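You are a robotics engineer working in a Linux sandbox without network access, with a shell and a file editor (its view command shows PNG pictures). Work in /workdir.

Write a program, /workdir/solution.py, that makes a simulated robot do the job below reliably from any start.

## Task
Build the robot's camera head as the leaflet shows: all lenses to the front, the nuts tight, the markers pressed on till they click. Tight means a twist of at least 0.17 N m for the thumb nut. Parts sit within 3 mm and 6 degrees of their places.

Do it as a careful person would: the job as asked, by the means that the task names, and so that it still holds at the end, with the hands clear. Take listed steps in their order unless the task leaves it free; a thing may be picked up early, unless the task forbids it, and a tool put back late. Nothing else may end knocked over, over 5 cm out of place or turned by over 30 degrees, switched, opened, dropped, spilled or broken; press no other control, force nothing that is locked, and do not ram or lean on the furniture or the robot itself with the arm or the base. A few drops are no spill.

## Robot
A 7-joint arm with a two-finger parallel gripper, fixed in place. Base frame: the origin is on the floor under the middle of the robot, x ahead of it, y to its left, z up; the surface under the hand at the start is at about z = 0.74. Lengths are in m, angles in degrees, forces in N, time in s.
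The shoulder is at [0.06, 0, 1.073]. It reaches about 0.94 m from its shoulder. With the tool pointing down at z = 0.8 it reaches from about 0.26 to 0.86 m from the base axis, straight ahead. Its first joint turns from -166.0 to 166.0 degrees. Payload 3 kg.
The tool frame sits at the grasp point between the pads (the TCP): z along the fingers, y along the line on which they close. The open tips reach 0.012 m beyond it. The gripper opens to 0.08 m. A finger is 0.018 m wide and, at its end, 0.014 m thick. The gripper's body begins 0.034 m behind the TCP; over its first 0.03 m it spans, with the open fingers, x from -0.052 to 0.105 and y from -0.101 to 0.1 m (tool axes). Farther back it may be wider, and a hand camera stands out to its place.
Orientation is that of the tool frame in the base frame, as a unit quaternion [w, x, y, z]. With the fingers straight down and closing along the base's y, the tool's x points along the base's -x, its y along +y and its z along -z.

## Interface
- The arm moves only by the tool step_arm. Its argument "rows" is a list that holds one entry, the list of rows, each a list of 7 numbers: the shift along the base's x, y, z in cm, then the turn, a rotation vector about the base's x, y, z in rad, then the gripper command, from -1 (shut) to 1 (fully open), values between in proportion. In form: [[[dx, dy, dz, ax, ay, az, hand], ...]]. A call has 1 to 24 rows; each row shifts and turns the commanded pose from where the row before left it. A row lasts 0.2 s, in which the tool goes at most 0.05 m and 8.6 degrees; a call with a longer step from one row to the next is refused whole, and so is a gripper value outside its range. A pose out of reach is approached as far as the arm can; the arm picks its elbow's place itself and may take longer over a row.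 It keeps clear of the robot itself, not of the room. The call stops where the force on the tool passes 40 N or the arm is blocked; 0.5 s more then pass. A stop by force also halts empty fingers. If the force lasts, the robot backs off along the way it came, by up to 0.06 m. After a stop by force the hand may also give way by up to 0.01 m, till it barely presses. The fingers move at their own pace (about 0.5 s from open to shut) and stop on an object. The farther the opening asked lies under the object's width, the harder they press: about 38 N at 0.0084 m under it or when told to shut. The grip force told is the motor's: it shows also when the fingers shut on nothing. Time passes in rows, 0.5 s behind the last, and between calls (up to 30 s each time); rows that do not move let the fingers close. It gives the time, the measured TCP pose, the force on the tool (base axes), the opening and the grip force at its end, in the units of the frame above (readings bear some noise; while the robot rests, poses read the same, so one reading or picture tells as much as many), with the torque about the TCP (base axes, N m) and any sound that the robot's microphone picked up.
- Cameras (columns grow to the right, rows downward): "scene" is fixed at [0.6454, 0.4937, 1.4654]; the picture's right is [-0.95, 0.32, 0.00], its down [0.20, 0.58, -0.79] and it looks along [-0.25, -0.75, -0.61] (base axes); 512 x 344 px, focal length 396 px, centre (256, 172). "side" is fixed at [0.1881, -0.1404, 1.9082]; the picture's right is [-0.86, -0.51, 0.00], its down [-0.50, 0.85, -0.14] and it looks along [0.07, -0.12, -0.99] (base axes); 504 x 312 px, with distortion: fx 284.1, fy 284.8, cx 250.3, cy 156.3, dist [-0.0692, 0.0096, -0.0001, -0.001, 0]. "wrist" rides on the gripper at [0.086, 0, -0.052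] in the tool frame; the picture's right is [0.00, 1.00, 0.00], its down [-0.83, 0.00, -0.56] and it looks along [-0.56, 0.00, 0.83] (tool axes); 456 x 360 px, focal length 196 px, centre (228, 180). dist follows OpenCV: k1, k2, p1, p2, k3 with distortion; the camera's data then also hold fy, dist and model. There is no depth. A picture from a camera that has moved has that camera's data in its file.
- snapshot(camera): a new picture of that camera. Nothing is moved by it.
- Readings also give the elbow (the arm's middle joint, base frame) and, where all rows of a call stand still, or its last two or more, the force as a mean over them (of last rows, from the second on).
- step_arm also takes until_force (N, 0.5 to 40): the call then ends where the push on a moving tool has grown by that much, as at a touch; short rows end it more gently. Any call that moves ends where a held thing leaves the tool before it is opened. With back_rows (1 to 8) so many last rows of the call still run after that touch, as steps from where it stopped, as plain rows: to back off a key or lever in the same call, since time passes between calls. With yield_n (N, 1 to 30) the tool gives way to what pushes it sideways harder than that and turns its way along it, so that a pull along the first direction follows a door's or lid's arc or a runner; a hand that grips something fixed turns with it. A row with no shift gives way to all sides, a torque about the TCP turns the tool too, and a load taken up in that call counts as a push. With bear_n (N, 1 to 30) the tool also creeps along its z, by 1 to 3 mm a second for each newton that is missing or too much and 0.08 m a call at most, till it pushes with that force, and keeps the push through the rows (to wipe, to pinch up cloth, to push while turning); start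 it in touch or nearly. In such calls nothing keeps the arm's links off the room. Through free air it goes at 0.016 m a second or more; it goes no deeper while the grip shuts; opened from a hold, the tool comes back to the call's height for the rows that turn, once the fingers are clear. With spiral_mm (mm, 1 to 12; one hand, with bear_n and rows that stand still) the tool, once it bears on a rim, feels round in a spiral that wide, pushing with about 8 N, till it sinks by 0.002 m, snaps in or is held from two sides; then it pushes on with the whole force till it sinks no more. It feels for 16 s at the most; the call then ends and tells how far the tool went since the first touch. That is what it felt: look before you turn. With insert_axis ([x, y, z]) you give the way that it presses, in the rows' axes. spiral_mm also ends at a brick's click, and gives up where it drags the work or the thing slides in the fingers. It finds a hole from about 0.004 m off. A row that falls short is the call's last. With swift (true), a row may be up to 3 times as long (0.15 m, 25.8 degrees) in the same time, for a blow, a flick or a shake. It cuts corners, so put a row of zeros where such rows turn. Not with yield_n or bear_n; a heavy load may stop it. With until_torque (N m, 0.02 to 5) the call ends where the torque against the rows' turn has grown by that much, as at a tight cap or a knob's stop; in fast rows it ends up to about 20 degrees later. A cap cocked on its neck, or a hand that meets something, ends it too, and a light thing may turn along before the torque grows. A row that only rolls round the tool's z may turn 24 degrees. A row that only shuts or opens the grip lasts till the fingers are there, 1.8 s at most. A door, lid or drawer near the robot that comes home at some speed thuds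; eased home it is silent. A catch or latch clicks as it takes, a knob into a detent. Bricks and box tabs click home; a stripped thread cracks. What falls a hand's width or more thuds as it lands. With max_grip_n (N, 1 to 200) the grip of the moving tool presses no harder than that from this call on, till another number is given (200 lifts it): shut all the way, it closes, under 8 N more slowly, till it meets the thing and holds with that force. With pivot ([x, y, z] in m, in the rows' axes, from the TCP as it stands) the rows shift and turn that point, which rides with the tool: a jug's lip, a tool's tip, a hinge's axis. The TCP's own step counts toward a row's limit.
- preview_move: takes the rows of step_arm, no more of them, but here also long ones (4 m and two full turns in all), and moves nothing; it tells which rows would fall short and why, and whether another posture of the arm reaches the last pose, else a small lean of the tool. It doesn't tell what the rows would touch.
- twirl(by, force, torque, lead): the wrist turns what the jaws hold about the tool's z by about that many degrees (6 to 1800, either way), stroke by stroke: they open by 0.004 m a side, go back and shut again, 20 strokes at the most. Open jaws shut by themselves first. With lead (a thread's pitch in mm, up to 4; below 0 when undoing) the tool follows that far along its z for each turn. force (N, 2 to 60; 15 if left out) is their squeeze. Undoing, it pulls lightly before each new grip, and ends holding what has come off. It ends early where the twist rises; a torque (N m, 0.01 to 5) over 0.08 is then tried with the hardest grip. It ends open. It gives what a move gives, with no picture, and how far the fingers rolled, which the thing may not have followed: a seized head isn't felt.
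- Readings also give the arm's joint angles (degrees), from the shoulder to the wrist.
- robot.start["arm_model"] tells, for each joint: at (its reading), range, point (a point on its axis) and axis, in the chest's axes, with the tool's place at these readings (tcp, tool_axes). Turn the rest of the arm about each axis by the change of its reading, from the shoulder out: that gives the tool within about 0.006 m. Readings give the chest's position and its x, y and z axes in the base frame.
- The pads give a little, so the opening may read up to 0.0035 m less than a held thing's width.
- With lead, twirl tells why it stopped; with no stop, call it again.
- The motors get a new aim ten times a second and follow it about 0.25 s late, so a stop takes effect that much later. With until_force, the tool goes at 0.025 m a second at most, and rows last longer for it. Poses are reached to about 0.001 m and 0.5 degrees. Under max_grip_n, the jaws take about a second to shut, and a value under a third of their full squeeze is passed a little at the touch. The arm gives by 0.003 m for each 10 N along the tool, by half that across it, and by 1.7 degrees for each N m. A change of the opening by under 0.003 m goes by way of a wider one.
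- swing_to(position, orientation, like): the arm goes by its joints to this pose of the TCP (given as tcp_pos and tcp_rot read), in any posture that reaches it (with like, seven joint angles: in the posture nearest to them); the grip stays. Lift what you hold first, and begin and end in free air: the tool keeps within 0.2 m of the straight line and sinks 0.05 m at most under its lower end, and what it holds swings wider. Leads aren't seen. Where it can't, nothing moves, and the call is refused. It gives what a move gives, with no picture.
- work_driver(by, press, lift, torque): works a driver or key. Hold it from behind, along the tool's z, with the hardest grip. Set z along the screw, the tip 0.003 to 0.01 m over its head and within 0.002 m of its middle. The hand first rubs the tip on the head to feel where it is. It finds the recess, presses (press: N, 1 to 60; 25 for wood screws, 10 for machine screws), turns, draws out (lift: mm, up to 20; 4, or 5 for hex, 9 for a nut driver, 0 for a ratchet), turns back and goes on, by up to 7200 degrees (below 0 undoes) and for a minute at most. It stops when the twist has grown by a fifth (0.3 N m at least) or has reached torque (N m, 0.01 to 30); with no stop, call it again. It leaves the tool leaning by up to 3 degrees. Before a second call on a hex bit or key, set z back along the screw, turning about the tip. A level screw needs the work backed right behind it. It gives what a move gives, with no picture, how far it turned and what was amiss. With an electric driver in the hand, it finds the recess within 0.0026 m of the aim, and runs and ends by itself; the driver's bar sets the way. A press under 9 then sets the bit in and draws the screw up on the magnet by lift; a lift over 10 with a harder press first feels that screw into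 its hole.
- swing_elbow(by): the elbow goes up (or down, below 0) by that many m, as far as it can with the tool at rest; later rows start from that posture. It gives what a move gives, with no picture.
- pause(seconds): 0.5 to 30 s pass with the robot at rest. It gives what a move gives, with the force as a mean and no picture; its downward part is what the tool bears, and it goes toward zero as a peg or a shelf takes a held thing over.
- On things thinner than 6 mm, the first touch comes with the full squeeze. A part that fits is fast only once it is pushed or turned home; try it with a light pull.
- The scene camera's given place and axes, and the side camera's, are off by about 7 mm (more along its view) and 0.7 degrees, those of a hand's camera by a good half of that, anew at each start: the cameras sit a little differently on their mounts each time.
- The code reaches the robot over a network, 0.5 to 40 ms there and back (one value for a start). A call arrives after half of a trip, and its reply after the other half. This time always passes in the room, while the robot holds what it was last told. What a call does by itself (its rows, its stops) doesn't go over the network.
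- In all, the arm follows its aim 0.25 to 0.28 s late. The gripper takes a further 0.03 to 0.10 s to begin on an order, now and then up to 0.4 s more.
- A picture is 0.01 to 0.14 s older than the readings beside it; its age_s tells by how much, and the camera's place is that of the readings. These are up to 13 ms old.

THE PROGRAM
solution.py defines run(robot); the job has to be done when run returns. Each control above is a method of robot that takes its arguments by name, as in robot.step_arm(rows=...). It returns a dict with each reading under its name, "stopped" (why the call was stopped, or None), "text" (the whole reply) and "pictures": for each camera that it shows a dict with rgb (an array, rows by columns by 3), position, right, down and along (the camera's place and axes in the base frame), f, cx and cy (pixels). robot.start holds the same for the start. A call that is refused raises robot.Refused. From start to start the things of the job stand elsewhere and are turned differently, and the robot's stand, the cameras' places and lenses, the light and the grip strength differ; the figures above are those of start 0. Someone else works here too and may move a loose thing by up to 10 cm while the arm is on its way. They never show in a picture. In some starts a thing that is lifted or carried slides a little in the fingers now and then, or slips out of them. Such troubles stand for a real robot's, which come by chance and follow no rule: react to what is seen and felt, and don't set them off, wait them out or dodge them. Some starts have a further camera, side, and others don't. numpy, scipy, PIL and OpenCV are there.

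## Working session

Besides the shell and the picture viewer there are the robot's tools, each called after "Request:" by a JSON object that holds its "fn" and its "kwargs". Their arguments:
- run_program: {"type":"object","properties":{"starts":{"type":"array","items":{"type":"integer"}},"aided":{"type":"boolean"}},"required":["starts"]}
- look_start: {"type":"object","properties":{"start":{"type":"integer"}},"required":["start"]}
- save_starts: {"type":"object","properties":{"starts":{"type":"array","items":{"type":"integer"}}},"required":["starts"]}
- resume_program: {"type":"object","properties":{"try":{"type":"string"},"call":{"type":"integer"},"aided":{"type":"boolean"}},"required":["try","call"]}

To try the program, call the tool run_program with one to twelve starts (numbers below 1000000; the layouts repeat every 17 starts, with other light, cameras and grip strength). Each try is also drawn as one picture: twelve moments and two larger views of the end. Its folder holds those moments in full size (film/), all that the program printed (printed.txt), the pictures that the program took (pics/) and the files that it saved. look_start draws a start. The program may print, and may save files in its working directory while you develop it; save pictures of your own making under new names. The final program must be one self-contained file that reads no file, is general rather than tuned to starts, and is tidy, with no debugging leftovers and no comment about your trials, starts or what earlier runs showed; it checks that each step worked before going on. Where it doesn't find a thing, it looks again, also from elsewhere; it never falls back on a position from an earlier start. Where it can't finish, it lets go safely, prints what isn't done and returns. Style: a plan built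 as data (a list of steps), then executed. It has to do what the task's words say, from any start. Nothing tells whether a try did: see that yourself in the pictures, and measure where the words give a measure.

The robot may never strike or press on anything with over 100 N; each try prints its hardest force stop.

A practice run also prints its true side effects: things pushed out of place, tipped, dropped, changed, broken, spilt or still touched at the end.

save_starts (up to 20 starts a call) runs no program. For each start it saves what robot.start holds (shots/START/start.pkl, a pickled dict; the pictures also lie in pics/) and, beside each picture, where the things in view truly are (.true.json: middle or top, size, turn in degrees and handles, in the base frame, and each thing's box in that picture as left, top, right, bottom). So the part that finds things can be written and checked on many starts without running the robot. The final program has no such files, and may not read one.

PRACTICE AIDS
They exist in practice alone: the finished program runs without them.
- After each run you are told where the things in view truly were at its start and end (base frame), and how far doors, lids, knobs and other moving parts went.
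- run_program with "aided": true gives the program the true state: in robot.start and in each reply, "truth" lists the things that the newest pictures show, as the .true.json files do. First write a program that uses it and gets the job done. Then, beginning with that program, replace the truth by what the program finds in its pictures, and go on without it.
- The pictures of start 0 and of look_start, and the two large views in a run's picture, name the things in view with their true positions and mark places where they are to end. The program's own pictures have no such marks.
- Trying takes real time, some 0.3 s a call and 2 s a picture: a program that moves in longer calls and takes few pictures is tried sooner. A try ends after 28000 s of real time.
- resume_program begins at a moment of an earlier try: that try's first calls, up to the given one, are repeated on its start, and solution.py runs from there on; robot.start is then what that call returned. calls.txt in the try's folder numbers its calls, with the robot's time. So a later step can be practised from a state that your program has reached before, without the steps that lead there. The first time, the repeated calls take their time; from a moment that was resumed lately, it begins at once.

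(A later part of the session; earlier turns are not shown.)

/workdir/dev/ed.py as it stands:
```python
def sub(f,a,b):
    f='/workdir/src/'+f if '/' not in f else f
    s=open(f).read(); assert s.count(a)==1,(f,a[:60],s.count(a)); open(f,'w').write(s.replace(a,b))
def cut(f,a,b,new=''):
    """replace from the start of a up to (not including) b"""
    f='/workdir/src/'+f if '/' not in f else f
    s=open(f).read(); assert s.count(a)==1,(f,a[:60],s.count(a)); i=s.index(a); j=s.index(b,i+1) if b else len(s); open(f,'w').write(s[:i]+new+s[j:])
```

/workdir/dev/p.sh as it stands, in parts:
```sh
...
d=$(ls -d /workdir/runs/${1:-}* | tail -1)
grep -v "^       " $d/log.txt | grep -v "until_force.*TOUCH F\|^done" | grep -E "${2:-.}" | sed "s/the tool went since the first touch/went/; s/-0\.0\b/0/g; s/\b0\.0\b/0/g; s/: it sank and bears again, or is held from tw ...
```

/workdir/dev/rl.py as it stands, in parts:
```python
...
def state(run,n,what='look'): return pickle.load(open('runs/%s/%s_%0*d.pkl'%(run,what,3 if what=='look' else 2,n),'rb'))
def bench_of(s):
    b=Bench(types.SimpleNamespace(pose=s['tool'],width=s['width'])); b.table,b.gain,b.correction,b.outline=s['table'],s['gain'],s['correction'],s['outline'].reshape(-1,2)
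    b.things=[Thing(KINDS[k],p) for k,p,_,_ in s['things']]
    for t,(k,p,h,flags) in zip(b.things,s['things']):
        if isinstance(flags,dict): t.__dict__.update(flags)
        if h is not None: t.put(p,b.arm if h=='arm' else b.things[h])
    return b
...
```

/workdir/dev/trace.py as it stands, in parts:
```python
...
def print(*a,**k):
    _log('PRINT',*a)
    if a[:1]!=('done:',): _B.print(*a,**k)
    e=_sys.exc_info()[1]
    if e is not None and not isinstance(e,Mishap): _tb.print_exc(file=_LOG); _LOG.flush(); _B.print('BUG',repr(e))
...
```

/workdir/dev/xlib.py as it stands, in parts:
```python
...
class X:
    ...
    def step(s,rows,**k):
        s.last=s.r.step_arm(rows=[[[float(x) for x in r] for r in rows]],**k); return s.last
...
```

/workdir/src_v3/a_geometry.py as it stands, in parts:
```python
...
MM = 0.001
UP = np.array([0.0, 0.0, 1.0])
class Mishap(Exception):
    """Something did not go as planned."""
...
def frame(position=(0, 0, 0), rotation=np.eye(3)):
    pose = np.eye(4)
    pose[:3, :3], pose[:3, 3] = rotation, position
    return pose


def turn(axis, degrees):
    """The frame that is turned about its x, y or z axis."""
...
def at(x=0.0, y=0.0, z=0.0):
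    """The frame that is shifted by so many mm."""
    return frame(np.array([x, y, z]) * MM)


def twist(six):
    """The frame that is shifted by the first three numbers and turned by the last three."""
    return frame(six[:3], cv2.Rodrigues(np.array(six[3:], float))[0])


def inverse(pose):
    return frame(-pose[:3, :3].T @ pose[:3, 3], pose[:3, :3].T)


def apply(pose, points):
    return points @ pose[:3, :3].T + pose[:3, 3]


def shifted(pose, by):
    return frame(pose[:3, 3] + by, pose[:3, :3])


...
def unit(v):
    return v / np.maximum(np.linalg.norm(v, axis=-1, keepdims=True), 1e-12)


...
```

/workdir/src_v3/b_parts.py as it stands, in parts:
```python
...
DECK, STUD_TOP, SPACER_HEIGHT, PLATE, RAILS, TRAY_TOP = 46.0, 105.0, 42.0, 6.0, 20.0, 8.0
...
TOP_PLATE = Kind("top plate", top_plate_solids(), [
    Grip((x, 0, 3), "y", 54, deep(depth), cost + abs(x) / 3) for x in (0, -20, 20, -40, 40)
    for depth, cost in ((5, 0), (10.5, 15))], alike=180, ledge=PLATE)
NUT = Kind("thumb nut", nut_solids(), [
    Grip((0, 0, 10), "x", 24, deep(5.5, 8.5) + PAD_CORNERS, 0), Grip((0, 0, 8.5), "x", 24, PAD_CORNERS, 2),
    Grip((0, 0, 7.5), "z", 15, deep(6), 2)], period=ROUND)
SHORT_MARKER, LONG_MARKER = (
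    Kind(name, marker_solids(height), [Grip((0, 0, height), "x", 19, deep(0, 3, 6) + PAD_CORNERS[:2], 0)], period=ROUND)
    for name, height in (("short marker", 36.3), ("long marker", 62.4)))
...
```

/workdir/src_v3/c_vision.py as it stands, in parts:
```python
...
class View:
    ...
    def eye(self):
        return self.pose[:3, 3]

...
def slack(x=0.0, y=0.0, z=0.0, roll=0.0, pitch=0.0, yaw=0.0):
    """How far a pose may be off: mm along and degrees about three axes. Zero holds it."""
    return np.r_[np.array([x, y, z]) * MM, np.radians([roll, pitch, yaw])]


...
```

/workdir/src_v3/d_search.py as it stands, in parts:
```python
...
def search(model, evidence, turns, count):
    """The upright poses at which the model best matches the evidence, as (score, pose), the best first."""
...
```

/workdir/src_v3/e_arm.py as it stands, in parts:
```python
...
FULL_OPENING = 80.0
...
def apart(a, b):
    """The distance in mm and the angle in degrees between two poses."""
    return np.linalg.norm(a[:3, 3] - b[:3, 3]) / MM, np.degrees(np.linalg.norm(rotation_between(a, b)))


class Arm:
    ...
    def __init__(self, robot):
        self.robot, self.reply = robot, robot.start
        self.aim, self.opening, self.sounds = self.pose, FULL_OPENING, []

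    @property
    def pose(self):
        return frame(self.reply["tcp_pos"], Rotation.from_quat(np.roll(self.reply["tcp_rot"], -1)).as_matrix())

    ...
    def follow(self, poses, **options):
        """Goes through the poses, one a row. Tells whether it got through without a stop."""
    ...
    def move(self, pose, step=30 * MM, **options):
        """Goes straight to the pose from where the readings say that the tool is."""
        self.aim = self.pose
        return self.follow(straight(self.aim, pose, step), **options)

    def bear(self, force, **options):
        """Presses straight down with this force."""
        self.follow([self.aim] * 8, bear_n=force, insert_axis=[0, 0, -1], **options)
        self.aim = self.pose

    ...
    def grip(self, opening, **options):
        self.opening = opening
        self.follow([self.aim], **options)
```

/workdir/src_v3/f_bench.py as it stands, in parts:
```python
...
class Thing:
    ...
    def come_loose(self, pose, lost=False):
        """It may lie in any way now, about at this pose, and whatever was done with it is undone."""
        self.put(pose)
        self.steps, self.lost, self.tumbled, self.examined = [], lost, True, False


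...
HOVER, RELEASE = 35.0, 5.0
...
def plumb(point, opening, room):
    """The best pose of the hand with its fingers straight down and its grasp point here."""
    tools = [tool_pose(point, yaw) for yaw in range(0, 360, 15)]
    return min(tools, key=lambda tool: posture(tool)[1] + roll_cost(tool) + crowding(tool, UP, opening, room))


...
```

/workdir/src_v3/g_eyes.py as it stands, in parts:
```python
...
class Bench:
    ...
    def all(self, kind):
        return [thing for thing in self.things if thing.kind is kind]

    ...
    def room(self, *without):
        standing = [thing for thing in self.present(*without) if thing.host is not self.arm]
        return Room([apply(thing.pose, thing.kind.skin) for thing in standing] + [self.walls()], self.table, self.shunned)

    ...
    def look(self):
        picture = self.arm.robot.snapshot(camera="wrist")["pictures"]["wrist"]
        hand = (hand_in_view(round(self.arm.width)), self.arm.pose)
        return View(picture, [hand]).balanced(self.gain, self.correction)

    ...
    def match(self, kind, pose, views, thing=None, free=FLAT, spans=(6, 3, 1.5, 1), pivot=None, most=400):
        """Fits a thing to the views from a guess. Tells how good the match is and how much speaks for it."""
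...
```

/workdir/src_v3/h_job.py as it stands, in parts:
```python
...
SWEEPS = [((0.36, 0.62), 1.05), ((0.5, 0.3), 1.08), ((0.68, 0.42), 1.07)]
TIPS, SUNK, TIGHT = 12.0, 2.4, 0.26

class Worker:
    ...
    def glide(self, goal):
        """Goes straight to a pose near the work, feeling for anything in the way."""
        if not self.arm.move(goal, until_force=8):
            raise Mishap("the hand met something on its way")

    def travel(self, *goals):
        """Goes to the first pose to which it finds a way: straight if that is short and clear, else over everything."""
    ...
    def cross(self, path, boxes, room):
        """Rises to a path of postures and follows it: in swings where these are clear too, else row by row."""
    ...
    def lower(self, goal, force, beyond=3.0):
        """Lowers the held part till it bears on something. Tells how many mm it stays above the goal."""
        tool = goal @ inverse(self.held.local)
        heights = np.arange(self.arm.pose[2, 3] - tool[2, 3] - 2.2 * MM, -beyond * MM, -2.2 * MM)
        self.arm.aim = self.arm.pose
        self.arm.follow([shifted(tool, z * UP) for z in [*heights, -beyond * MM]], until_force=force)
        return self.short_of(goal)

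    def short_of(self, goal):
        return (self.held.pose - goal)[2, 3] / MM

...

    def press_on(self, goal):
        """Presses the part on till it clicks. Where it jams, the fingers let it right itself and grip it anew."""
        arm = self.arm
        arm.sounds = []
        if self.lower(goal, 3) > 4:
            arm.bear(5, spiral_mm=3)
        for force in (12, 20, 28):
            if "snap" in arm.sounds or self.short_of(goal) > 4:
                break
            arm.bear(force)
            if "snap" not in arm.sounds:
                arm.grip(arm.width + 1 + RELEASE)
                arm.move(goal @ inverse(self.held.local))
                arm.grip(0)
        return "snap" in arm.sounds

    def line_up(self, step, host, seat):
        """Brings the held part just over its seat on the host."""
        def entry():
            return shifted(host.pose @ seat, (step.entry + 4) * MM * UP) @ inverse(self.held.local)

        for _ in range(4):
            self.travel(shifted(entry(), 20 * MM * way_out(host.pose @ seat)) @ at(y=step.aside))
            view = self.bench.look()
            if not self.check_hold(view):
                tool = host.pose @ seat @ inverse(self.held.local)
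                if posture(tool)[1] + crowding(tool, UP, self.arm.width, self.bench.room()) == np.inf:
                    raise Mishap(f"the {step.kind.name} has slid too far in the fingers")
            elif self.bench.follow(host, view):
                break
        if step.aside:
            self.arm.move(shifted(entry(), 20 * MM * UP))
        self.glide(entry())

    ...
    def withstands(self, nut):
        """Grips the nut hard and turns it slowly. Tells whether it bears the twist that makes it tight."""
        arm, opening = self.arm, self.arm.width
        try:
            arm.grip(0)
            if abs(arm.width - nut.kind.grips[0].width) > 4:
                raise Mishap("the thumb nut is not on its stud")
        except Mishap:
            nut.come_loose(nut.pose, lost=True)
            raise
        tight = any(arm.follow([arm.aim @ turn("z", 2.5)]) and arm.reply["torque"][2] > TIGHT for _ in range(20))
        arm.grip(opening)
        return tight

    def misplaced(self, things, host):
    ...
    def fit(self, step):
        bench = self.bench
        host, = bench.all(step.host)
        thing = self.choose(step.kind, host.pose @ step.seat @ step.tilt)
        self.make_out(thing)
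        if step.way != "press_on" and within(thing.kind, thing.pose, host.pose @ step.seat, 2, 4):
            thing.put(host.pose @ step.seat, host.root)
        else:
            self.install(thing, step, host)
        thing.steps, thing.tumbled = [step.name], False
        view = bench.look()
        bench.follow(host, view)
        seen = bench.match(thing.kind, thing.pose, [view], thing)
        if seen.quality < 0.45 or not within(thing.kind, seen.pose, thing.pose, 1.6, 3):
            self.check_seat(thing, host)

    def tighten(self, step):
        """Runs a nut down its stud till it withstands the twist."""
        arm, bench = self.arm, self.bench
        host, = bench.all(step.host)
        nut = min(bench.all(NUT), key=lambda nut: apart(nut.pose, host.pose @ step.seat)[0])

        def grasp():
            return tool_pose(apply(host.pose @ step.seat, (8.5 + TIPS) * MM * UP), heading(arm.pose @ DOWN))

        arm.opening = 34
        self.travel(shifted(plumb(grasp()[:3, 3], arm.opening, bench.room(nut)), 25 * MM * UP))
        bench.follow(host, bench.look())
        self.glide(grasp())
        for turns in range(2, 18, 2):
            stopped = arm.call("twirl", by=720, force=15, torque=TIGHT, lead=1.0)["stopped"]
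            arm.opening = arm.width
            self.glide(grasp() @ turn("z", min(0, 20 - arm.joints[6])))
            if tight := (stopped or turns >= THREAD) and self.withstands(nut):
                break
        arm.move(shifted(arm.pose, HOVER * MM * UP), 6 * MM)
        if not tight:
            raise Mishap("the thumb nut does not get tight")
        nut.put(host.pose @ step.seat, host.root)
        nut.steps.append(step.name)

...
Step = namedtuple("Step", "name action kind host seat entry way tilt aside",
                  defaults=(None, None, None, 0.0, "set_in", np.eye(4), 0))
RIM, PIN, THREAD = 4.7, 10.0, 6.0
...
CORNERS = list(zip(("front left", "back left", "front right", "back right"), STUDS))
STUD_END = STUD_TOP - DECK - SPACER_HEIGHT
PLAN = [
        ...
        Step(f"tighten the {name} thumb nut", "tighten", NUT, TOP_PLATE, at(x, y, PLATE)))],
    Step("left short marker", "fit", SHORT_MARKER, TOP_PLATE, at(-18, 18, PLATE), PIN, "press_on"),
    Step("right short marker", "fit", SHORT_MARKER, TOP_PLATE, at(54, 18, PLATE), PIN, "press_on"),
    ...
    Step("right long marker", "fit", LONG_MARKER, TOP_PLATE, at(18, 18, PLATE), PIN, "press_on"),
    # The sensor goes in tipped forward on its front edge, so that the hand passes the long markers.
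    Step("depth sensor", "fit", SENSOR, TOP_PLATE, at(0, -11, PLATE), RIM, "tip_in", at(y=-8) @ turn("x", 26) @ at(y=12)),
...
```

```bash
cd /workdir && for d in runs/026_start*; do echo $d; grep -h "withstands" $d/log.txt | cut -c1-190; done | head -90
```

```text
runs/026_start12
 300  596.9   withstands False [0.02, 0.02, 0.01, -0.01, 0.02, -0.03, 0.03, 0.01, 0.01, 0.07, 0.07, 0.06, 0.01, 0.07, 0.05, 0.08, 0.12, 0.16, 0.19, 0.08, 0.21, 0.0]
 307  660.5   withstands True [-0.07, 0.14, 0.18, 0.28, -0.01]
 355  854.4   withstands True [-0.03, 0.01, 0.06, 0.03, 0.01, -0.02, -0.05, -0.06, -0.07, 0.03, 0.09, 0.08, 0.09, 0.07, 0.13, 0.17, 0.13, 0.2, 0.22, 0.2, 0.28, 0.01]
 438 1112.9   withstands True [-0.05, -0.02, 0.03, 0.03, 0.02, 0.0, 0.02, 0.04, 0.02, 0.05, 0.1, 0.13, 0.04, 0.06, 0.17, 0.2, 0.19, 0.22, 0.21, 0.29, 0.01]
 487 1309.3   withstands False [-0.05, 0.03, 0.03, 0.07, 0.09, 0.09, 0.1, 0.14, 0.2, 0.23, 0.21, 0.24, 0.21, 0.21, 0.24, 0.2, 0.13, 0.13, 0.15, 0.12, 0.07, 0.03]
 500 1344.4   withstands True [-0.03, 0.03, 0.05, -0.03, 0.02, -0.01, -0.1, -0.11, 0.12, 0.28, -0.07]
runs/026_start13
 287  609.4   withstands True [0.01, 0.05, 0.09, 0.1, 0.08, 0.06, 0.12, 0.11, 0.11, 0.07, 0.0, 0.01, -0.1, -0.07, 0.08, 0.13, 0.11, 0.21, 0.23, 0.3, 0.01]
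 323  788.7   withstands True [-0.02, 0.09, 0.05, 0.18, 0.21, 0.2, 0.21, 0.28, 0.01]
 369  977.9   withstands True [0.02, 0.07, -0.01, 0.01, 0.07, 0.07, 0.05, 0.1, 0.11, 0.1, 0.16, 0.17, 0.23, 0.22, 0.22, 0.34, 0.01]
 410 1164.9   withstands True [0.0, 0.02, -0.04, 0.0, 0.04, 0.06, 0.06, 0.13, 0.12, 0.12, 0.17, 0.22, 0.23, 0.27, 0.03]
runs/026_start14
 261  567.2   withstands True [0.04, 0.04, 0.03, 0.03, 0.0, 0.05, 0.04, 0.03, 0.05, 0.05, 0.09, 0.1, 0.11, 0.16, 0.18, 0.18, 0.27, -0.01]
 309  757.8   withstands False [-0.02, 0.02, 0.03, -0.02, -0.01, 0.03, 0.06, 0.04, 0.06, 0.01, -0.03, -0.03, -0.03, -0.02, 0.03, -0.01, -0.04, 0.01, 0.0, 0.04, 0.02, -0.04]
 315  797.8   withstands True [0.0, 0.2, 0.31, 0.0]
 364  988.0   withstands True [-0.01, 0.06, 0.02, 0.03, 0.06, 0.07, 0.05, 0.08, 0.09, 0.05, 0.06, 0.1, 0.14, 0.14, 0.15, 0.11, 0.21, 0.22, 0.25, 0.23, 0.32, 0.0]
 415 1203.4   withstands False [-0.01, 0.01, -0.02, 0.03, -0.01, 0.03, -0.03, 0.01, 0.02, -0.02, -0.02, 0.01, 0.03, 0.0, -0.08, -0.01, 0.0, 0.02, 0.04, 0.04, 0.05, 0.0]
 428 1258.3   withstands True [-0.08, 0.07, 0.08, 0.03, -0.01, -0.06, -0.09, 0.12, 0.26, 0.33, 0.03]
runs/026_start15
runs/026_start16
 273  560.4   withstands False [0.0, 0.03, 0.05, 0.03, 0.06, 0.04, 0.04, 0.03, 0.08, 0.08, 0.09, 0.08, 0.08, 0.09, 0.14, 0.15, 0.23, 0.24, 0.25, 0.2, 0.2, 0.0]
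 297  607.3   withstands False [0.07, 0.19, 0.24, 0.2, 0.21, 0.16, 0.11, 0.13, 0.05, 0.06, 0.11, 0.05, 0.02, 0.03, -0.05, -0.04, -0.12, 0.03, 0.18, 0.2, 0.22, -0.01]
 304  673.9   withstands True [-0.06, 0.11, 0.22, 0.27, 0.02]
 354  862.0   withstands False [-0.04, -0.02, 0.03, -0.03, 0.01, 0.03, 0.05, 0.04, 0.02, 0.05, 0.07, 0.05, 0.11, 0.16, 0.14, 0.17, 0.18, 0.22, 0.24, 0.24, 0.18, 0.0]
 378  908.2   withstands False [0.12, 0.18, 0.23, 0.16, 0.18, 0.16, 0.13, 0.09, 0.05, 0.01, 0.04, 0.0, -0.01, 0.0, -0.04, -0.04, -0.09, 0.13, 0.24, 0.25, 0.11, -0.02]
 402  975.9   withstands False [0.12, 0.2, 0.19, 0.23, 0.17, 0.14, 0.17, 0.12, 0.13, 0.04, 0.05, 0.06, -0.06, -0.01, -0.05, -0.05, 0.0, 0.17, 0.26, 0.24, 0.22, 0.01]
 409 1016.8   withstands True [0.03, 0.14, 0.25, 0.3, 0.02]
 460 1216.7   withstands False [-0.05, 0.09, 0.2, 0.17, 0.21, 0.22, 0.2, 0.15, 0.17, 0.15, 0.11, 0.09, 0.12, 0.05, 0.0, 0.05, 0.01, -0.03, -0.01, -0.08, 0.01, 0.04]
 484 1288.2   withstands False [-0.1, -0.15, 0.07, 0.16, 0.22, 0.22, 0.19, 0.16, 0.18, 0.16, 0.15, 0.15, 0.04, 0.1, 0.01, 0.02, -0.01, -0.01, -0.01, -0.09, 0.0, -0.01]
 492 1345.8   withstands True [-0.06, -0.1, 0.1, 0.26, 0.27, -0.01]
 526 1526.5   withstands True [-0.03, 0.17, 0.16, 0.18, 0.25, 0.28, 0.0]
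runs/026_start19
 288  628.4   withstands True [-0.02, 0.06, 0.05, 0.12, 0.12, 0.09, 0.14, 0.12, 0.1, 0.2, 0.21, 0.26, 0.33, 0.02]
 324  817.2   withstands True [-0.01, 0.14, 0.16, 0.12, 0.16, 0.24, 0.31, 0.01]
 369 1008.1   withstands True [-0.04, 0.07, 0.05, 0.03, 0.05, 0.03, 0.05, 0.06, 0.06, 0.11, 0.15, 0.18, 0.09, 0.14, 0.27, -0.01]
 408 1198.3   withstands True [0.03, 0.03, 0.09, 0.14, 0.14, 0.08, 0.2, 0.19, 0.35, 0.02]
runs/026_start20
 269  580.5   withstands True [0.02, 0.05, 0.06, 0.11, 0.11, 0.09, 0.08, 0.08, 0.02, 0.04, -0.01, -0.04, -0.07, 0.0, 0.15, 0.16, 0.17, 0.18, 0.12, 0.29, 0.02]
 317  769.6   withstands False [0.0, 0.02, 0.03, 0.02, 0.04, 0.04, 0.09, 0.05, 0.11, 0.18, 0.11, 0.17, 0.19, 0.15, 0.11, 0.09, 0.08, 0.09, 0.07, 0.04, -0.03, -0.01]
 330  832.0   withstands True [0.06, 0.1, -0.02, -0.01, -0.02, -0.02, -0.04, 0.07, 0.22, 0.3, -0.04]
 381 1036.0   withstands True [0.0, 0.05, 0.09, 0.0, 0.1, 0.11, 0.12, 0.16, 0.15, 0.03, 0.1, 0.09, 0.08, 0.04, 0.01, 0.01, -0.09, 0.12, 0.13, 0.21, 0.27, 0.0]
 431 1237.4   withstands False [0.04, 0.06, 0.01, 0.05, 0.06, 0.07, 0.11, 0.06, 0.08, 0.1, 0.05, 0.01, 0.06, -0.01, -0.03, 0.08, 0.1, 0.19, 0.22, 0.23, 0.2, 0.01]
 436 1306.4   withstands True [0.04, 0.28, 0.01]
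runs/026_start24
 256  578.9   withstands True [-0.01, 0.02, 0.08, 0.08, 0.18, 0.09, 0.21, 0.16, 0.15, 0.28, 0.01]
 292  763.4   withstands True [0.02, 0.15, 0.12, 0.18, 0.16, 0.12, 0.21, 0.28, -0.02]
 332  953.1   withstands True [-0.03, 0.05, 0.09, 0.09, 0.2, 0.17, 0.18, 0.25, 0.22, 0.3, 0.04]
 370 1155.6   withstands True [0.02, 0.07, 0.18, 0.17, 0.15, 0.24, 0.21, 0.31, 0.02]
runs/026_start25
 260  599.7   withstands True [0.01, 0.15, 0.09, 0.16, 0.14, 0.21, 0.24, 0.27, -0.02]
 308  800.1   withstands True [0.02, 0.0, -0.01, 0.01, -0.01, 0.03, 0.03, 0.05, 0.06, 0.03, 0.1, 0.05, 0.08, 0.1, 0.1, 0.11, 0.14, 0.21, 0.27, -0.04]
 358 1016.6   withstands False [-0.05, 0.06, 0.03, 0.0, 0.04, 0.07, 0.09, 0.08, 0.09, 0.09, 0.05, 0.07, 0.09, 0.15, 0.08, 0.14, 0.12, 0.16, 0.19, 0.21, 0.26, 0.03]
 363 1079.4   withstands True [-0.06, 0.31, 0.01]
 412 1280.5   withstands True [-0.01, 0.03, -0.01, -0.02, 0.04, -0.01, -0.02, -0.03, -0.02, 0.03, 0.06, 0.05, 0.02, 0.07, 0.1, 0.1, 0.15, 0.15, 0.17, 0.25, 0.29, -0.04]
runs/026_start4
 284  634.0   withstands False [0.02, -0.02, -0.03, 0.02, -0.03, -0.01, 0.05, 0.02, 0.01, 0.0, 0.06, 0.02, 0.03, 0.05, 0.05, 0.01, 0.02, 0.04, 0.05, 0.08, 0.07, 0.0]
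 290  689.2   withstands True [0.07, 0.25, 0.29, -0.02]
 343  893.0   withstands True [-0.03, -0.07, 0.03, 0.01, 0.04, -0.01, 0.01, 0.0, 0.05, 0.05, 0.07, 0.09, 0.07, 0.08, 0.09, 0.12, 0.17, 0.22, 0.29, 0.01]
 380 1078.1   withstands True [-0.05, 0.06, 0.09, 0.06, 0.09, 0.11, 0.17, 0.17, 0.24, 0.29, 0.03]
 427 1270.0   withstands True [-0.01, -0.01, 0.0, 0.01, -0.04, 0.01, 0.0, 0.04, 0.06, 0.03, 0.01, 0.11, 0.08, 0.16, 0.15, 0.19, 0.22, 0.22, 0.24, 0.33, 0.02]
runs/026_start6
 270  569.5   withstands True [-0.05, 0.13, 0.14, 0.15, 0.17, 0.23, 0.22, 0.25, 0.33, 0.02]
 319  766.5   withstands False [0.0, 0.09, 0.09, 0.08, 0.05, 0.13, 0.13, 0.13, 0.18, 0.14, 0.16, 0.14, 0.11, 0.09, 0.07, 0.05, 0.01, -0.04, -0.13, 0.04, 0.14, 0.03]
 325  822.4   withstands True [-0.01, 0.23, 0.3, -0.03]
 404 1078.3   withstands True [0.04, 0.0, 0.03, 0.02, 0.02, 0.02, 0.02, 0.04, 0.06, 0.09, 0.05, 0.1, 0.06, 0.18, 0.17, 0.16, 0.24, 0.24, 0.3, -0.01]
 451 1265.6   withstands True [0.01, -0.01, -0.01, 0.02, 0.02, -0.03, 0.0, 0.02, 0.06, 0.08, 0.04, 0.1, 0.1, 0.1, 0.1, 0.2, 0.21, 0.2, 0.26, 0.27, 0.03]
runs/026_start9
 272  658.4   withstands True [0.01, 0.14, 0.27, 0.01]
 315  852.9   withstands True [-0.01, 0.01, 0.03, 0.02, 0.06, 0.05, 0.04, 0.06, 0.05, 0.1, 0.07, 0.08, 0.15, 0.25, 0.2, 0.27, 0.03]
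 350 1046.1   withstands True [0.01, 0.12, 0.12, 0.18, 0.17, 0.2, 0.3, 0.04]
 396 1245.7   withstands True [-0.01, -0.02, 0.01, 0.0, 0.0, 0.01, 0.03, 0.1, 0.03, 0.13, 0.1, 0.06, 0.19, 0.14, 0.23, 0.32, 0.04]
```

```bash
cd /workdir && grep -n "heard" runs/026_start*/log.txt | grep -v "snap" | cut -c1-260; echo; awk '/STEP 20/,/STEP 24/' runs/026_start4/log.txt | grep -v "match\|hold \[" | sed "s/'insert_axis': \[0, 0, -1\], //; s/the tool went since the first touch/went/" | cut -c1-230
```

```text
runs/026_start12/log.txt:53:  70  117.4   CALL swing_to {} | heard: thud stopped: the held thing left the tool F [0.2, 0.7, 0.5] T [0.0, 0.04, -0.02] z 890.6 w 0.0
runs/026_start4/log.txt:278: 448 1304.7   CALL step_arm {} | heard: pop F [0.0, -0.4, -0.3] T [-0.01, -0.03, -0.02] z 865.4 w 23.0

 428 1271.7 STEP 20 left short marker
 428 1271.7   route short marker cost 0 0.5s lean 0/0 w 19 to r0
 436 1283.9   picked short marker w 17.2 local [-0.5 -0.3 37.0|180.0 -0.2 90.0]
 437 1285.7   ODD SWING [40.0, -7.0, 2.0, 155.0, 1.0, 32.0, -49.0] [6.0, -1.0, -7.0, 148.0, 0.0, 33.0, -41.0] [16.0, -1.0, -17.0, 148.0, -0.0, 33.0, -41.0]
 441 1290.0   CALL step_arm {'until_force': 3} | stopped in row 3: TOUCH F [0.2, 0.8, 0.8] T [-0.01, 0.02, -0.01] z 882.1 w 16.9
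 441 1291.2   lower short 10.78 F [0.2, 0.8, 0.8] off [0.2 -1.2 10.8|-0.2 -0.0 -0.1]
 442 1291.2   CALL step_arm {'bear_n': 5, 'spiral_mm': 3} | went: [-0.0022, 0.0021, -0.0093] stopped in row 8: it sank and bears again, or is held from two sides F [-0.7, -0.1, 1.3] T [0.0, 0.03, 0.02] z 872.5 w 16.9
 443 1296.6   CALL step_arm {'bear_n': 12} |  F [-3.0, 0.0, 11.5] T [0.03, 0.15, -0.02] z 872.0 w 16.9
 447 1302.5   CALL step_arm {'bear_n': 20} | heard: snap F [-5.0, -2.5, 19.4] T [0.13, 0.14, 0.02] z 865.5 w 17.2
 448 1304.7   CALL step_arm {} | heard: pop F [0.0, -0.4, -0.3] T [-0.01, -0.03, -0.02] z 865.4 w 23.0
 451 1309.0   ODD SWING [16.0, -2.0, -16.0, 149.0, -0.0, 33.0, -40.0] [-1.0, -1.0, 2.0, 141.0, -6.0, 54.0, -196.0] [17.0, -1.0, -16.0, 141.0, -7.0, 54.0, -196.0]
 457 1325.4   ways short marker [89, 90, 91] 0.1s q 0.57 e 108 r0 [502.7 -4.0 834.3|-0.2 0.8 130.6] d [-0.2 -0.0 -0.0|-0.2 0.8 -0.0] | next []
 457 1325.4 PRINT done: left short marker
 457 1325.4 STEP 21 right short marker
 457 1325.4   route short marker cost 0 0.0s lean 0/0 w 19 to r0
 465 1337.6   picked short marker w 17.2 local [0.3 1.0 36.8|179.8 0.6 90.0]
 469 1343.2   HOLD CHANGED [94] 0.7s [-1.9 1.2 39.3|176.3 0.9 90.0]
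 473 1346.7   CALL step_arm {'until_force': 3} | stopped in row 5: TOUCH F [0.9, 0.6, 1.3] T [0.03, -0.02, -0.01] z 881.0 w 17.2
 473 1348.3   lower short 7.39 F [0.9, 0.6, 1.3] off [0.2 -0.1 7.4|-0.4 0.1 0.3]
 474 1348.3   CALL step_arm {'bear_n': 5, 'spiral_mm': 3} | went: [0.0019, 0.0015, -0.0099] heard: snap stopped in row 8: it sank and bears again, or is held from two sides F [-1.0, -0.2, -1.5] T [-0.02, -0.08, 0.0] z 870.8 w 17.2
 477 1357.2 PRINT done: right short marker
 477 1357.2 STEP 22 left long marker
 477 1357.2   route long marker cost 0 0.2s lean 0/0 w 19 to r0
 478 1359.1   ODD SWING [-1.0, -12.0, 3.0, 160.0, -4.0, 34.0, -36.0] [48.0, 2.0, 0.0, 143.0, 0.0, 35.0, -42.0] [37.0, 2.0, 11.0, 143.0, -1.0, 34.0, -41.0]
 481 1364.3   FIND long marker [97] 0.14 0.2s ['q 0.46 e 30 r0 [371.9 350.0 748.3|0.0 0.0 0.0]', 'q 0.46 e 30 r0 [372.0 350.0 748.3|0.0 0.0 0.0]', 'q 0.09 e -62 r0 [365.2 299.5 748.3|0.0 0.0 0.0]']
 486 1369.3   picked long marker w 17.3 local [-1.1 1.0 61.3|-179.8 0.2 90.5]
 487 1371.4   ODD SWING [36.0, -4.0, 12.0, 142.0, 1.0, 42.0, -43.0] [-1.0, -2.0, 0.0, 140.0, -0.0, 42.0, -42.0] [10.0, -2.0, -11.0, 140.0, -1.0, 43.0, -42.0]
 492 1376.5   CALL step_arm {'until_force': 3} | stopped in row 4: TOUCH F [-0.2, 0.6, 1.1] T [0.01, -0.01, -0.02] z 905.3 w 17.4
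 492 1377.8   lower short 9.68 F [-0.2, 0.6, 1.1] off [-1.1 1.3 9.7|-0.1 0.3 -0.0]
 493 1377.8   CALL step_arm {'bear_n': 5, 'spiral_mm': 3} | went: [0.0015, 0.0022, -0.0099] heard: snap stopped in row 8: it sank and bears again, or is held from two sides F [-1.1, 1.2, 0.1] T [-0.02, -0.1, 0.01] z 895.3 w 17.4
 496 1386.3 PRINT done: left long marker
 496 1386.3 STEP 23 right long marker
 496 1386.3   route long marker cost 0 0.0s lean 0/0 w 19 to r0
 500 1394.0   FIND long marker [101] 0.14 0.4s ['q 0.35 e 11 r0 [381.7 395.0 748.3|0.0 0.0 0.0]', 'q 0.17 e -29 r0 [381.5 400.4 748.3|0.0 0.0 0.0]', 'q 0.09 e -59 r0 [373.7 342.6 748.3|0.0 0.0 0.0]']
 505 1399.4   picked long marker w 17.3 local [-0.1 0.6 61.9|-179.8 -0.1 90.2]
 511 1409.0   CALL step_arm {'until_force': 3} | stopped in row 5: TOUCH F [-0.5, 1.1, 0.8] T [0.14, 0.02, 0.0] z 904.7 w 17.3
 511 1410.5   lower short 8.48 F [-0.5, 1.1, 0.8] off [-1.0 0.5 8.5|-0.1 -0.2 0.1]
 512 1410.5   CALL step_arm {'bear_n': 5, 'spiral_mm': 3} | went: [-0.0002, 0.002, -0.0083] heard: snap stopped in row 8: it sank and bears again, or is held from two sides F [1.8, 2.4, 0.1] T [-0.08, 0.05, 0.02] z 896.2 w 17.3
 515 1416.4 PRINT done: right long marker
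 515 1416.4 STEP 24 depth sensor
```

```bash
cd /workdir && cat dev/ed.py && python - <<'E'
exec(open('dev/ed.py').read())
sub('e_arm','''        self.aim, self.opening, self.sounds = self.pose, FULL_OPENING, []
''','''        self.aim, self.opening, self.clicked = self.pose, FULL_OPENING, False
''')
sub('e_arm','''        self.sounds += re.findall(r"\\w+", str(self.reply.get("heard", "")))
''','''        for sound in re.findall("snap|pop", str(self.reply.get("heard", ""))):
            self.clicked = sound == "snap"
''')
cut('h_job','    def press_on(self, goal):','    def line_up(','''    def slip_on(self, goal):
        """Slides the part down its pin, as far as it goes with little force."""
        self.arm.clicked = False
        if self.lower(goal, 3) > CATCH:
            self.arm.bear(5, spiral_mm=3)
        return self.short_of(goal) < CATCH

''')
sub('h_job','''        tight = any(arm.follow([arm.aim @ turn("z", 2.5)]) and arm.reply["torque"][2] > TIGHT for _ in range(20))
        arm.grip(opening)
        return tight
''','''        twists = [0.0]
        while len(twists) <= 20 and np.mean(twists[-2:]) < TIGHT and arm.follow([arm.aim @ turn("z", 2.5)]):
            twists.append(arm.reply["torque"][2])
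        arm.grip(opening)
        return np.mean(twists[-2:]) >= TIGHT
''')
sub('h_job','TIPS, SUNK, TIGHT = 12.0, 2.4, 0.26','TIPS, SUNK, CATCH = 12.0, 2.4, 4.0\nTIGHT = 0.215')
sub('h_job','torque=TIGHT, lead','torque=1.2 * TIGHT, lead')
sub('h_job','step.way != "press_on"','step.way != "slip_on"')
sub('h_job','''    def tighten(self, step):
        """Runs a nut down its stud till it withstands the twist."""
        arm, bench = self.arm, self.bench
        host, = bench.all(step.host)
        nut = min(bench.all(NUT), key=lambda nut: apart(nut.pose, host.pose @ step.seat)[0])
''','''    def fitted(self, step):
        """The part that sits in the step's seat, and its host."""
        host, = self.bench.all(step.host)
        return min(self.bench.all(step.kind), key=lambda thing: apart(thing.pose, host.pose @ step.seat)[0]), host

    def press(self, step):
        """Presses a marker home with the fingertips, unless it has clicked already."""
        arm, bench = self.arm, self.bench
        marker, host = self.fitted(step)

        def crown():
            return apply(marker.pose, (marker.kind.model.corners[:, 2].max() + TIPS * MM) * UP)

        if not arm.clicked:
            arm.grip(1)
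            self.travel(shifted(plumb(crown(), arm.opening, bench.room(marker)), 25 * MM * UP))
            bench.follow(host, bench.look())
            self.glide(frame(crown() + 8 * MM * UP, arm.pose[:3, :3]))
            if not arm.move(shifted(arm.pose, -11 * MM * UP), 1.5 * MM, until_force=2):
                for force in (10, 18, 26):
                    if not arm.clicked:
                        arm.bear(force)
            arm.move(shifted(arm.pose, HOVER * MM * UP), 6 * MM)
        if not arm.clicked:
            marker.come_loose(marker.pose)
            raise Mishap(f"the {marker.kind.name} does not click")
        marker.steps.append(step.name)

    def tighten(self, step):
        """Runs a nut down its stud till it withstands the twist."""
        arm, bench = self.arm, self.bench
        nut, host = self.fitted(step)
''')
cut('h_job','    Step("left short marker"','    # The sensor goes in','''    *[step for name, kind, x in MARKERS for step in (
        Step(f"{name} {kind.name}", "fit", kind, TOP_PLATE, at(x, 18, PLATE), PIN, "slip_on"),
        Step(f"press the {name} {kind.name} home", "press", kind, TOP_PLATE, at(x, 18, PLATE)))],
''')
sub('h_job','STUD_END = STUD_TOP','MARKERS = [("left", SHORT_MARKER, -18), ("right", SHORT_MARKER, 54), ("left", LONG_MARKER, -54), ("right", LONG_MARKER, 18)]\nSTUD_END = STUD_TOP')
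E
cat dev/t29.py
```

```text
def sub(f,a,b):
    f='/workdir/src/'+f if '/' not in f else f
    s=open(f).read(); assert s.count(a)==1,(f,a[:60],s.count(a)); open(f,'w').write(s.replace(a,b))
def cut(f,a,b,new=''):
    """replace from the start of a up to (not including) b"""
    f='/workdir/src/'+f if '/' not in f else f
    s=open(f).read(); assert s.count(a)==1,(f,a[:60],s.count(a)); i=s.index(a); j=s.index(b,i+1) if b else len(s); open(f,'w').write(s[:i]+new+s[j:])
exec(open('dev/rl.py').read())
import re,glob,collections
def ps(p):
    r=Rotation.from_matrix(p[:3,:3]).as_rotvec(degrees=True); return '[%.1f %.1f %.1f|%.1f %.1f %.1f]'%(*(p[:3,3]*1e3),*r)
R=collections.defaultdict(list)
for run in sorted(glob.glob('runs/023_*')):
    run=run[5:]; last=None
    for l in open('runs/%s/log.txt'%run):
        if ' picked ' in l: last=1
        m=re.search(r'(hold|HOLD CHANGED) \[(\d+)\]',l)
        if m and last:
            last=None; n=int(m[2]); s=state(run,n); b=bench_of(s); v=look(run,n); t=[t for t in b.things if t.host is b.arm][0]; tool=s['tool']
            axis=tool[:3,1]; level=unit(np.cross(axis,UP))
            pin=min((apply(t.pose,np.array(g.middle)*MM) for g in t.kind.grips),key=lambda p:np.linalg.norm(p-apply(tool,5*MM*UP)))
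            pv=frame(pin,np.c_[level,axis,np.cross(level,axis)])
            a=b.match(t.kind,t.pose,[v],t,slack(z=5,roll=2,pitch=8),pivot=pv); f=b.match(t.kind,a.pose,[v],t,slack(3,1,3,3,6,3),pivot=pv)
            d=inverse(pv)@a.pose@inverse(t.pose)@pv; mm,deg=apart(a.pose@frame(t.kind.body),t.pose@frame(t.kind.body)); foot=apart(a.pose,t.pose)[0]
            R[t.kind.name].append((mm,deg,foot,a.quality,a.evidence,f.evidence))
            if mm>1.5 or deg>3 or m[1]!='hold' or a.quality<.55 or f.evidence>a.evidence*1.25+10: print(run[4:],n,t.kind.name,m[1][:6],'q %.2f e %.0f/%.0f'%(a.quality,a.evidence,f.evidence),ps(d),'foot %.1f'%foot)
for k,r in R.items(): print(k,len(r),'median',np.median(r,axis=0).round(2))Traceback (most recent call last):
  File "<stdin>", line 2, in <module>
  File "<string>", line 3, in sub
FileNotFoundError: [Errno 2] No such file or directory: '/workdir/src/e_arm'
```

```bash
cd /workdir && sed -i "s|f='/workdir/src/'+f if '/' not in f else f|f='/workdir/src/'+f.replace('.py','')+'.py' if '/' not in f else f|" dev/ed.py && python - <<'E'
exec(open('dev/ed.py').read())
sub('e_arm','''        self.aim, self.opening, self.sounds = self.pose, FULL_OPENING, []
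''','''        self.aim, self.opening, self.clicked = self.pose, FULL_OPENING, False
''')
sub('e_arm','''        self.sounds += re.findall(r"\\w+", str(self.reply.get("heard", "")))
''','''        for sound in re.findall("snap|pop", str(self.reply.get("heard", ""))):
            self.clicked = sound == "snap"
''')
cut('h_job','    def press_on(self, goal):','    def line_up(','''    def slip_on(self, goal):
        """Slides the part down its pin, as far as it goes with little force."""
        self.arm.clicked = False
        if self.lower(goal, 3) > CATCH:
            self.arm.bear(5, spiral_mm=3)
        return self.short_of(goal) < CATCH

''')
sub('h_job','''        tight = any(arm.follow([arm.aim @ turn("z", 2.5)]) and arm.reply["torque"][2] > TIGHT for _ in range(20))
        arm.grip(opening)
        return tight
''','''        twists = [0.0]
        while len(twists) <= 20 and np.mean(twists[-2:]) < TIGHT and arm.follow([arm.aim @ turn("z", 2.5)]):
            twists.append(arm.reply["torque"][2])
        arm.grip(opening)
        return np.mean(twists[-2:]) >= TIGHT
''')
sub('h_job','TIPS, SUNK, TIGHT = 12.0, 2.4, 0.26','TIPS, SUNK, CATCH = 12.0, 2.4, 4.0\nTIGHT = 0.215')
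sub('h_job','torque=TIGHT, lead','torque=1.2 * TIGHT, lead')
sub('h_job','step.way != "press_on"','step.way != "slip_on"')
sub('h_job','''    def tighten(self, step):
        """Runs a nut down its stud till it withstands the twist."""
        arm, bench = self.arm, self.bench
        host, = bench.all(step.host)
        nut = min(bench.all(NUT), key=lambda nut: apart(nut.pose, host.pose @ step.seat)[0])
''','''    def fitted(self, step):
        """The part that sits in the step's seat, and its host."""
        host, = self.bench.all(step.host)
        return min(self.bench.all(step.kind), key=lambda thing: apart(thing.pose, host.pose @ step.seat)[0]), host

    def press(self, step):
        """Presses a marker home with the fingertips, unless it has clicked already."""
        arm, bench = self.arm, self.bench
        marker, host = self.fitted(step)

        def crown():
            return apply(marker.pose, (marker.kind.model.corners[:, 2].max() + TIPS * MM) * UP)

        if not arm.clicked:
            arm.grip(1)
            self.travel(shifted(plumb(crown(), arm.opening, bench.room(marker)), 25 * MM * UP))
            bench.follow(host, bench.look())
            self.glide(frame(crown() + 8 * MM * UP, arm.pose[:3, :3]))
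            if not arm.move(shifted(arm.pose, -11 * MM * UP), 1.5 * MM, until_force=2):
                for force in (10, 18, 26):
                    if not arm.clicked:
                        arm.bear(force)
            arm.move(shifted(arm.pose, HOVER * MM * UP), 6 * MM)
        if not arm.clicked:
            marker.come_loose(marker.pose)
            raise Mishap(f"the {marker.kind.name} does not click")
        marker.steps.append(step.name)

    def tighten(self, step):
        """Runs a nut down its stud till it withstands the twist."""
        arm, bench = self.arm, self.bench
        nut, host = self.fitted(step)
''')
cut('h_job','    Step("left short marker"','    # The sensor goes in','''    *[step for name, kind, x in MARKERS for step in (
        Step(f"{name} {kind.name}", "fit", kind, TOP_PLATE, at(x, 18, PLATE), PIN, "slip_on"),
        Step(f"press the {name} {kind.name} home", "press", kind, TOP_PLATE, at(x, 18, PLATE)))],
''')
sub('h_job','STUD_END = STUD_TOP','MARKERS = [("left", SHORT_MARKER, -18), ("right", SHORT_MARKER, 54), ("left", LONG_MARKER, -54), ("right", LONG_MARKER, 18)]\nSTUD_END = STUD_TOP')
E
cat > dev/t32.py <<'E'
"""in-hand fits on run 026 with variants"""
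exec(open('dev/rl.py').read())
import re,glob,collections
def ps(p):
    r=Rotation.from_matrix(p[:3,:3]).as_rotvec(degrees=True); return '[%.1f %.1f %.1f|%.1f %.1f %.1f]'%(*(p[:3,3]*1e3),*r)
R=collections.defaultdict(list)
for run in sorted(glob.glob('runs/026_*')):
    run=run[5:]; last=None
    for l in open('runs/%s/log.txt'%run):
        if ' picked ' in l: last=1
        m=re.search(r'(hold|HOLD CHANGED) \[(\d+)\]',l)
        if m and last:
            last=None; n=int(m[2]); s=state(run,n); b=bench_of(s); v=look(run,n); t=[t for t in b.things if t.host is b.arm][0]; tool=s['tool']
            axis=tool[:3,1]; level=unit(np.cross(axis,UP))
            pv=frame(apply(t.pose,s['pinch']),np.c_[level,axis,np.cross(level,axis)])
            roll=8*(t.kind in(SHORT_MARKER,LONG_MARKER))
            def seen(slide,free): return b.match(t.kind,pv@slide@inverse(pv)@t.pose,[v],t,free,pivot=pv)
            a=seen(np.eye(4),slack(z=5,roll=roll,pitch=8)); z=seen(np.eye(4),slack())
            slides=[at(z=-drop)@turn("y",swing) for drop in (0,5,10) for swing in (0,-10,10,-22,22)]
            sl=max((seen(x,slack(1,0,4,roll,8)) for x in slides),key=lambda w:w.quality)
            def d(w): return ps(inverse(pv)@w.pose@inverse(t.pose)@pv)
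            ch=lambda w: not np.less(apart(w.pose,t.pose),(2.2,7)).all()
            R[t.kind.name].append((z.quality,a.quality,sl.quality))
            if m[1]!='hold' or ch(a) or a.quality<.5 and sl.quality>a.quality+.15: print(run[4:],n,t.kind.name,m[1][:4],'fixed q %.2f e %.0f'%(z.quality,z.evidence),'| q %.2f e %.0f'%(a.quality,a.evidence),d(a),'*'*ch(a),'| q %.2f e %.0f'%(sl.quality,sl.evidence),d(sl))
for k,r in R.items(): print(k,len(r),'median',np.median(r,axis=0).round(2),'min',np.min(r,axis=0).round(2))
E
python dev/t32.py
```

```text
start12 71 thumb nut HOLD fixed q 0.05 e -40 | q 0.92 e 50 [0.0 0.0 -2.7|-0.0 -1.7 0.0] * | q 0.93 e 51 [-0.5 0.0 -2.2|0.0 0.1 0.0]
start12 121 depth sensor HOLD fixed q 0.51 e 26 | q 0.77 e 97 [0.0 -0.0 -2.8|-0.0 -0.2 0.0] * | q 0.79 e 108 [-1.0 -0.0 -1.0|0.0 1.2 0.0]
start14 80 short marker HOLD fixed q 0.14 e -43 | q 0.63 e 93 [-0.0 0.0 -0.9|8.2 -0.3 0.0] * | q 0.64 e 95 [0.5 0.0 -1.2|8.2 0.1 0.0]
start14 98 depth sensor HOLD fixed q 0.31 e -66 | q 0.51 e 43 [0.0 0.0 0.8|0.0 1.9 0.0]  | q 0.52 e 47 [-3.6 0.0 1.8|0.0 -3.4 -0.0]
start14 113 lamp HOLD fixed q 0.72 e 51 | q 0.76 e 58 [-0.0 0.0 0.2|0.0 4.4 -0.0]  | q 0.81 e 81 [-0.9 0.0 0.9|0.0 2.2 -0.0]
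start16 88 short marker HOLD fixed q 0.14 e -42 | q 0.52 e 69 [0.0 -0.0 -1.3|-6.6 -0.6 -0.0] * | q 0.54 e 76 [0.8 0.0 -1.7|-6.6 0.4 1.2]
start16 97 long marker HOLD fixed q 0.10 e -61 | q 0.57 e 95 [0.0 -0.0 -1.1|4.7 0.0 -0.0] * | q 0.59 e 100 [0.6 -0.0 -1.4|4.7 0.4 -0.0]
start19 91 short marker HOLD fixed q 0.29 e 6 | q 0.43 e 40 [0.0 -0.0 -3.3|-0.6 -6.3 -0.0] * | q 0.43 e 40 [1.2 -0.0 -4.0|-0.4 -5.4 0.0]
start19 103 long marker HOLD fixed q 0.26 e 10 | q 0.35 e 41 [0.0 0.0 -0.7|0.2 3.5 -0.0] * | q 0.42 e 52 [1.2 0.0 -6.1|0.0 0.9 0.0]
start20 47 spacer HOLD fixed q 0.58 e 22 | q 0.53 e 14 [-0.0 0.0 -1.0|0.0 -3.2 -0.0]  | q 0.61 e 25 [2.2 0.0 -5.5|0.0 -9.5 -0.1]
start24 24 orange camera HOLD fixed q 0.35 e -8 | q 0.77 e 113 [0.0 0.0 -3.1|-0.0 0.7 0.0] * | q 0.81 e 119 [0.9 0.0 -3.1|-0.0 3.8 -0.0]
start24 61 thumb nut HOLD fixed q 0.06 e -43 | q 0.89 e 52 [0.0 -0.0 -2.6|0.0 0.8 0.0] * | q 0.89 e 54 [0.3 -0.0 -2.8|0.0 0.5 0.0]
start24 109 lamp HOLD fixed q 0.72 e 52 | q 0.73 e 56 [-0.0 -0.0 0.9|-0.0 5.9 -0.0] * | q 0.74 e 69 [-1.5 -0.0 0.7|-0.0 -3.4 -0.0]
start25 32 circuit board HOLD fixed q 0.21 e -88 | q 0.52 e 157 [-0.0 -0.0 -2.9|0.0 -0.0 -0.0] * | q 0.53 e 159 [-0.0 -0.0 -2.8|0.0 -0.0 -0.0]
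start25 115 lamp HOLD fixed q 0.32 e -18 | q 0.85 e 83 [-0.0 -0.0 -3.8|0.0 -2.4 0.0] * | q 0.86 e 83 [0.1 -0.0 -3.9|-0.0 -2.2 -0.0]
start25 121 lamp HOLD fixed q 0.43 e 3 | q 0.77 e 61 [0.0 0.0 -2.0|-0.0 0.9 0.0]  | q 0.75 e 59 [0.3 0.0 -2.0|-0.0 2.1 -0.0]
start4 71 thumb nut HOLD fixed q 0.17 e -22 | q 0.76 e 27 [-0.0 -0.0 -2.7|0.0 4.4 0.0] * | q 0.93 e 38 [2.7 0.0 -4.5|-0.0 -0.2 -0.0]
start4 94 short marker HOLD fixed q 0.29 e -1 | q 0.39 e 24 [0.0 0.0 -2.5|0.3 -3.5 -0.0] * | q 0.40 e 25 [1.2 0.0 -3.3|0.2 -2.5 -0.2]
start4 110 depth sensor HOLD fixed q 0.11 e -113 | q 0.17 e -86 [0.0 -0.0 -2.4|-0.0 2.7 0.0]  | q 0.38 e -17 [4.1 -0.0 -8.7|0.0 -26.1 0.0]
start4 122 depth sensor HOLD fixed q 0.42 e -2 | q 0.87 e 124 [-0.0 0.0 -3.1|-0.0 1.0 0.0] * | q 0.91 e 135 [0.5 0.0 -3.7|-0.0 0.7 -0.0]
start6 103 long marker HOLD fixed q 0.16 e -43 | q 0.62 e 107 [0.0 0.0 -1.3|3.7 -0.4 -0.0] * | q 0.62 e 107 [0.3 0.0 -1.5|3.7 -0.2 -0.0]
blue camera 25 median [0.65 0.71 0.74] min [0.42 0.49 0.51]
orange camera 12 median [0.54 0.57 0.62] min [0.24 0.24 0.29]
circuit board 12 median [0.45 0.55 0.55] min [0.2  0.23 0.28]
spacer 44 median [0.8  0.88 0.89] min [0.39 0.53 0.61]
top plate 11 median [0.51 0.52 0.55] min [0.27 0.34 0.35]
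thumb nut 44 median [0.76 0.86 0.88] min [0.05 0.7  0.72]
short marker 22 median [0.4  0.46 0.48] min [0.14 0.39 0.4 ]
long marker 22 median [0.4  0.47 0.48] min [0.1  0.35 0.36]
depth sensor 14 median [0.52 0.65 0.68] min [0.11 0.17 0.38]
lamp 26 median [0.73 0.8  0.84] min [0.32 0.61 0.65]
```

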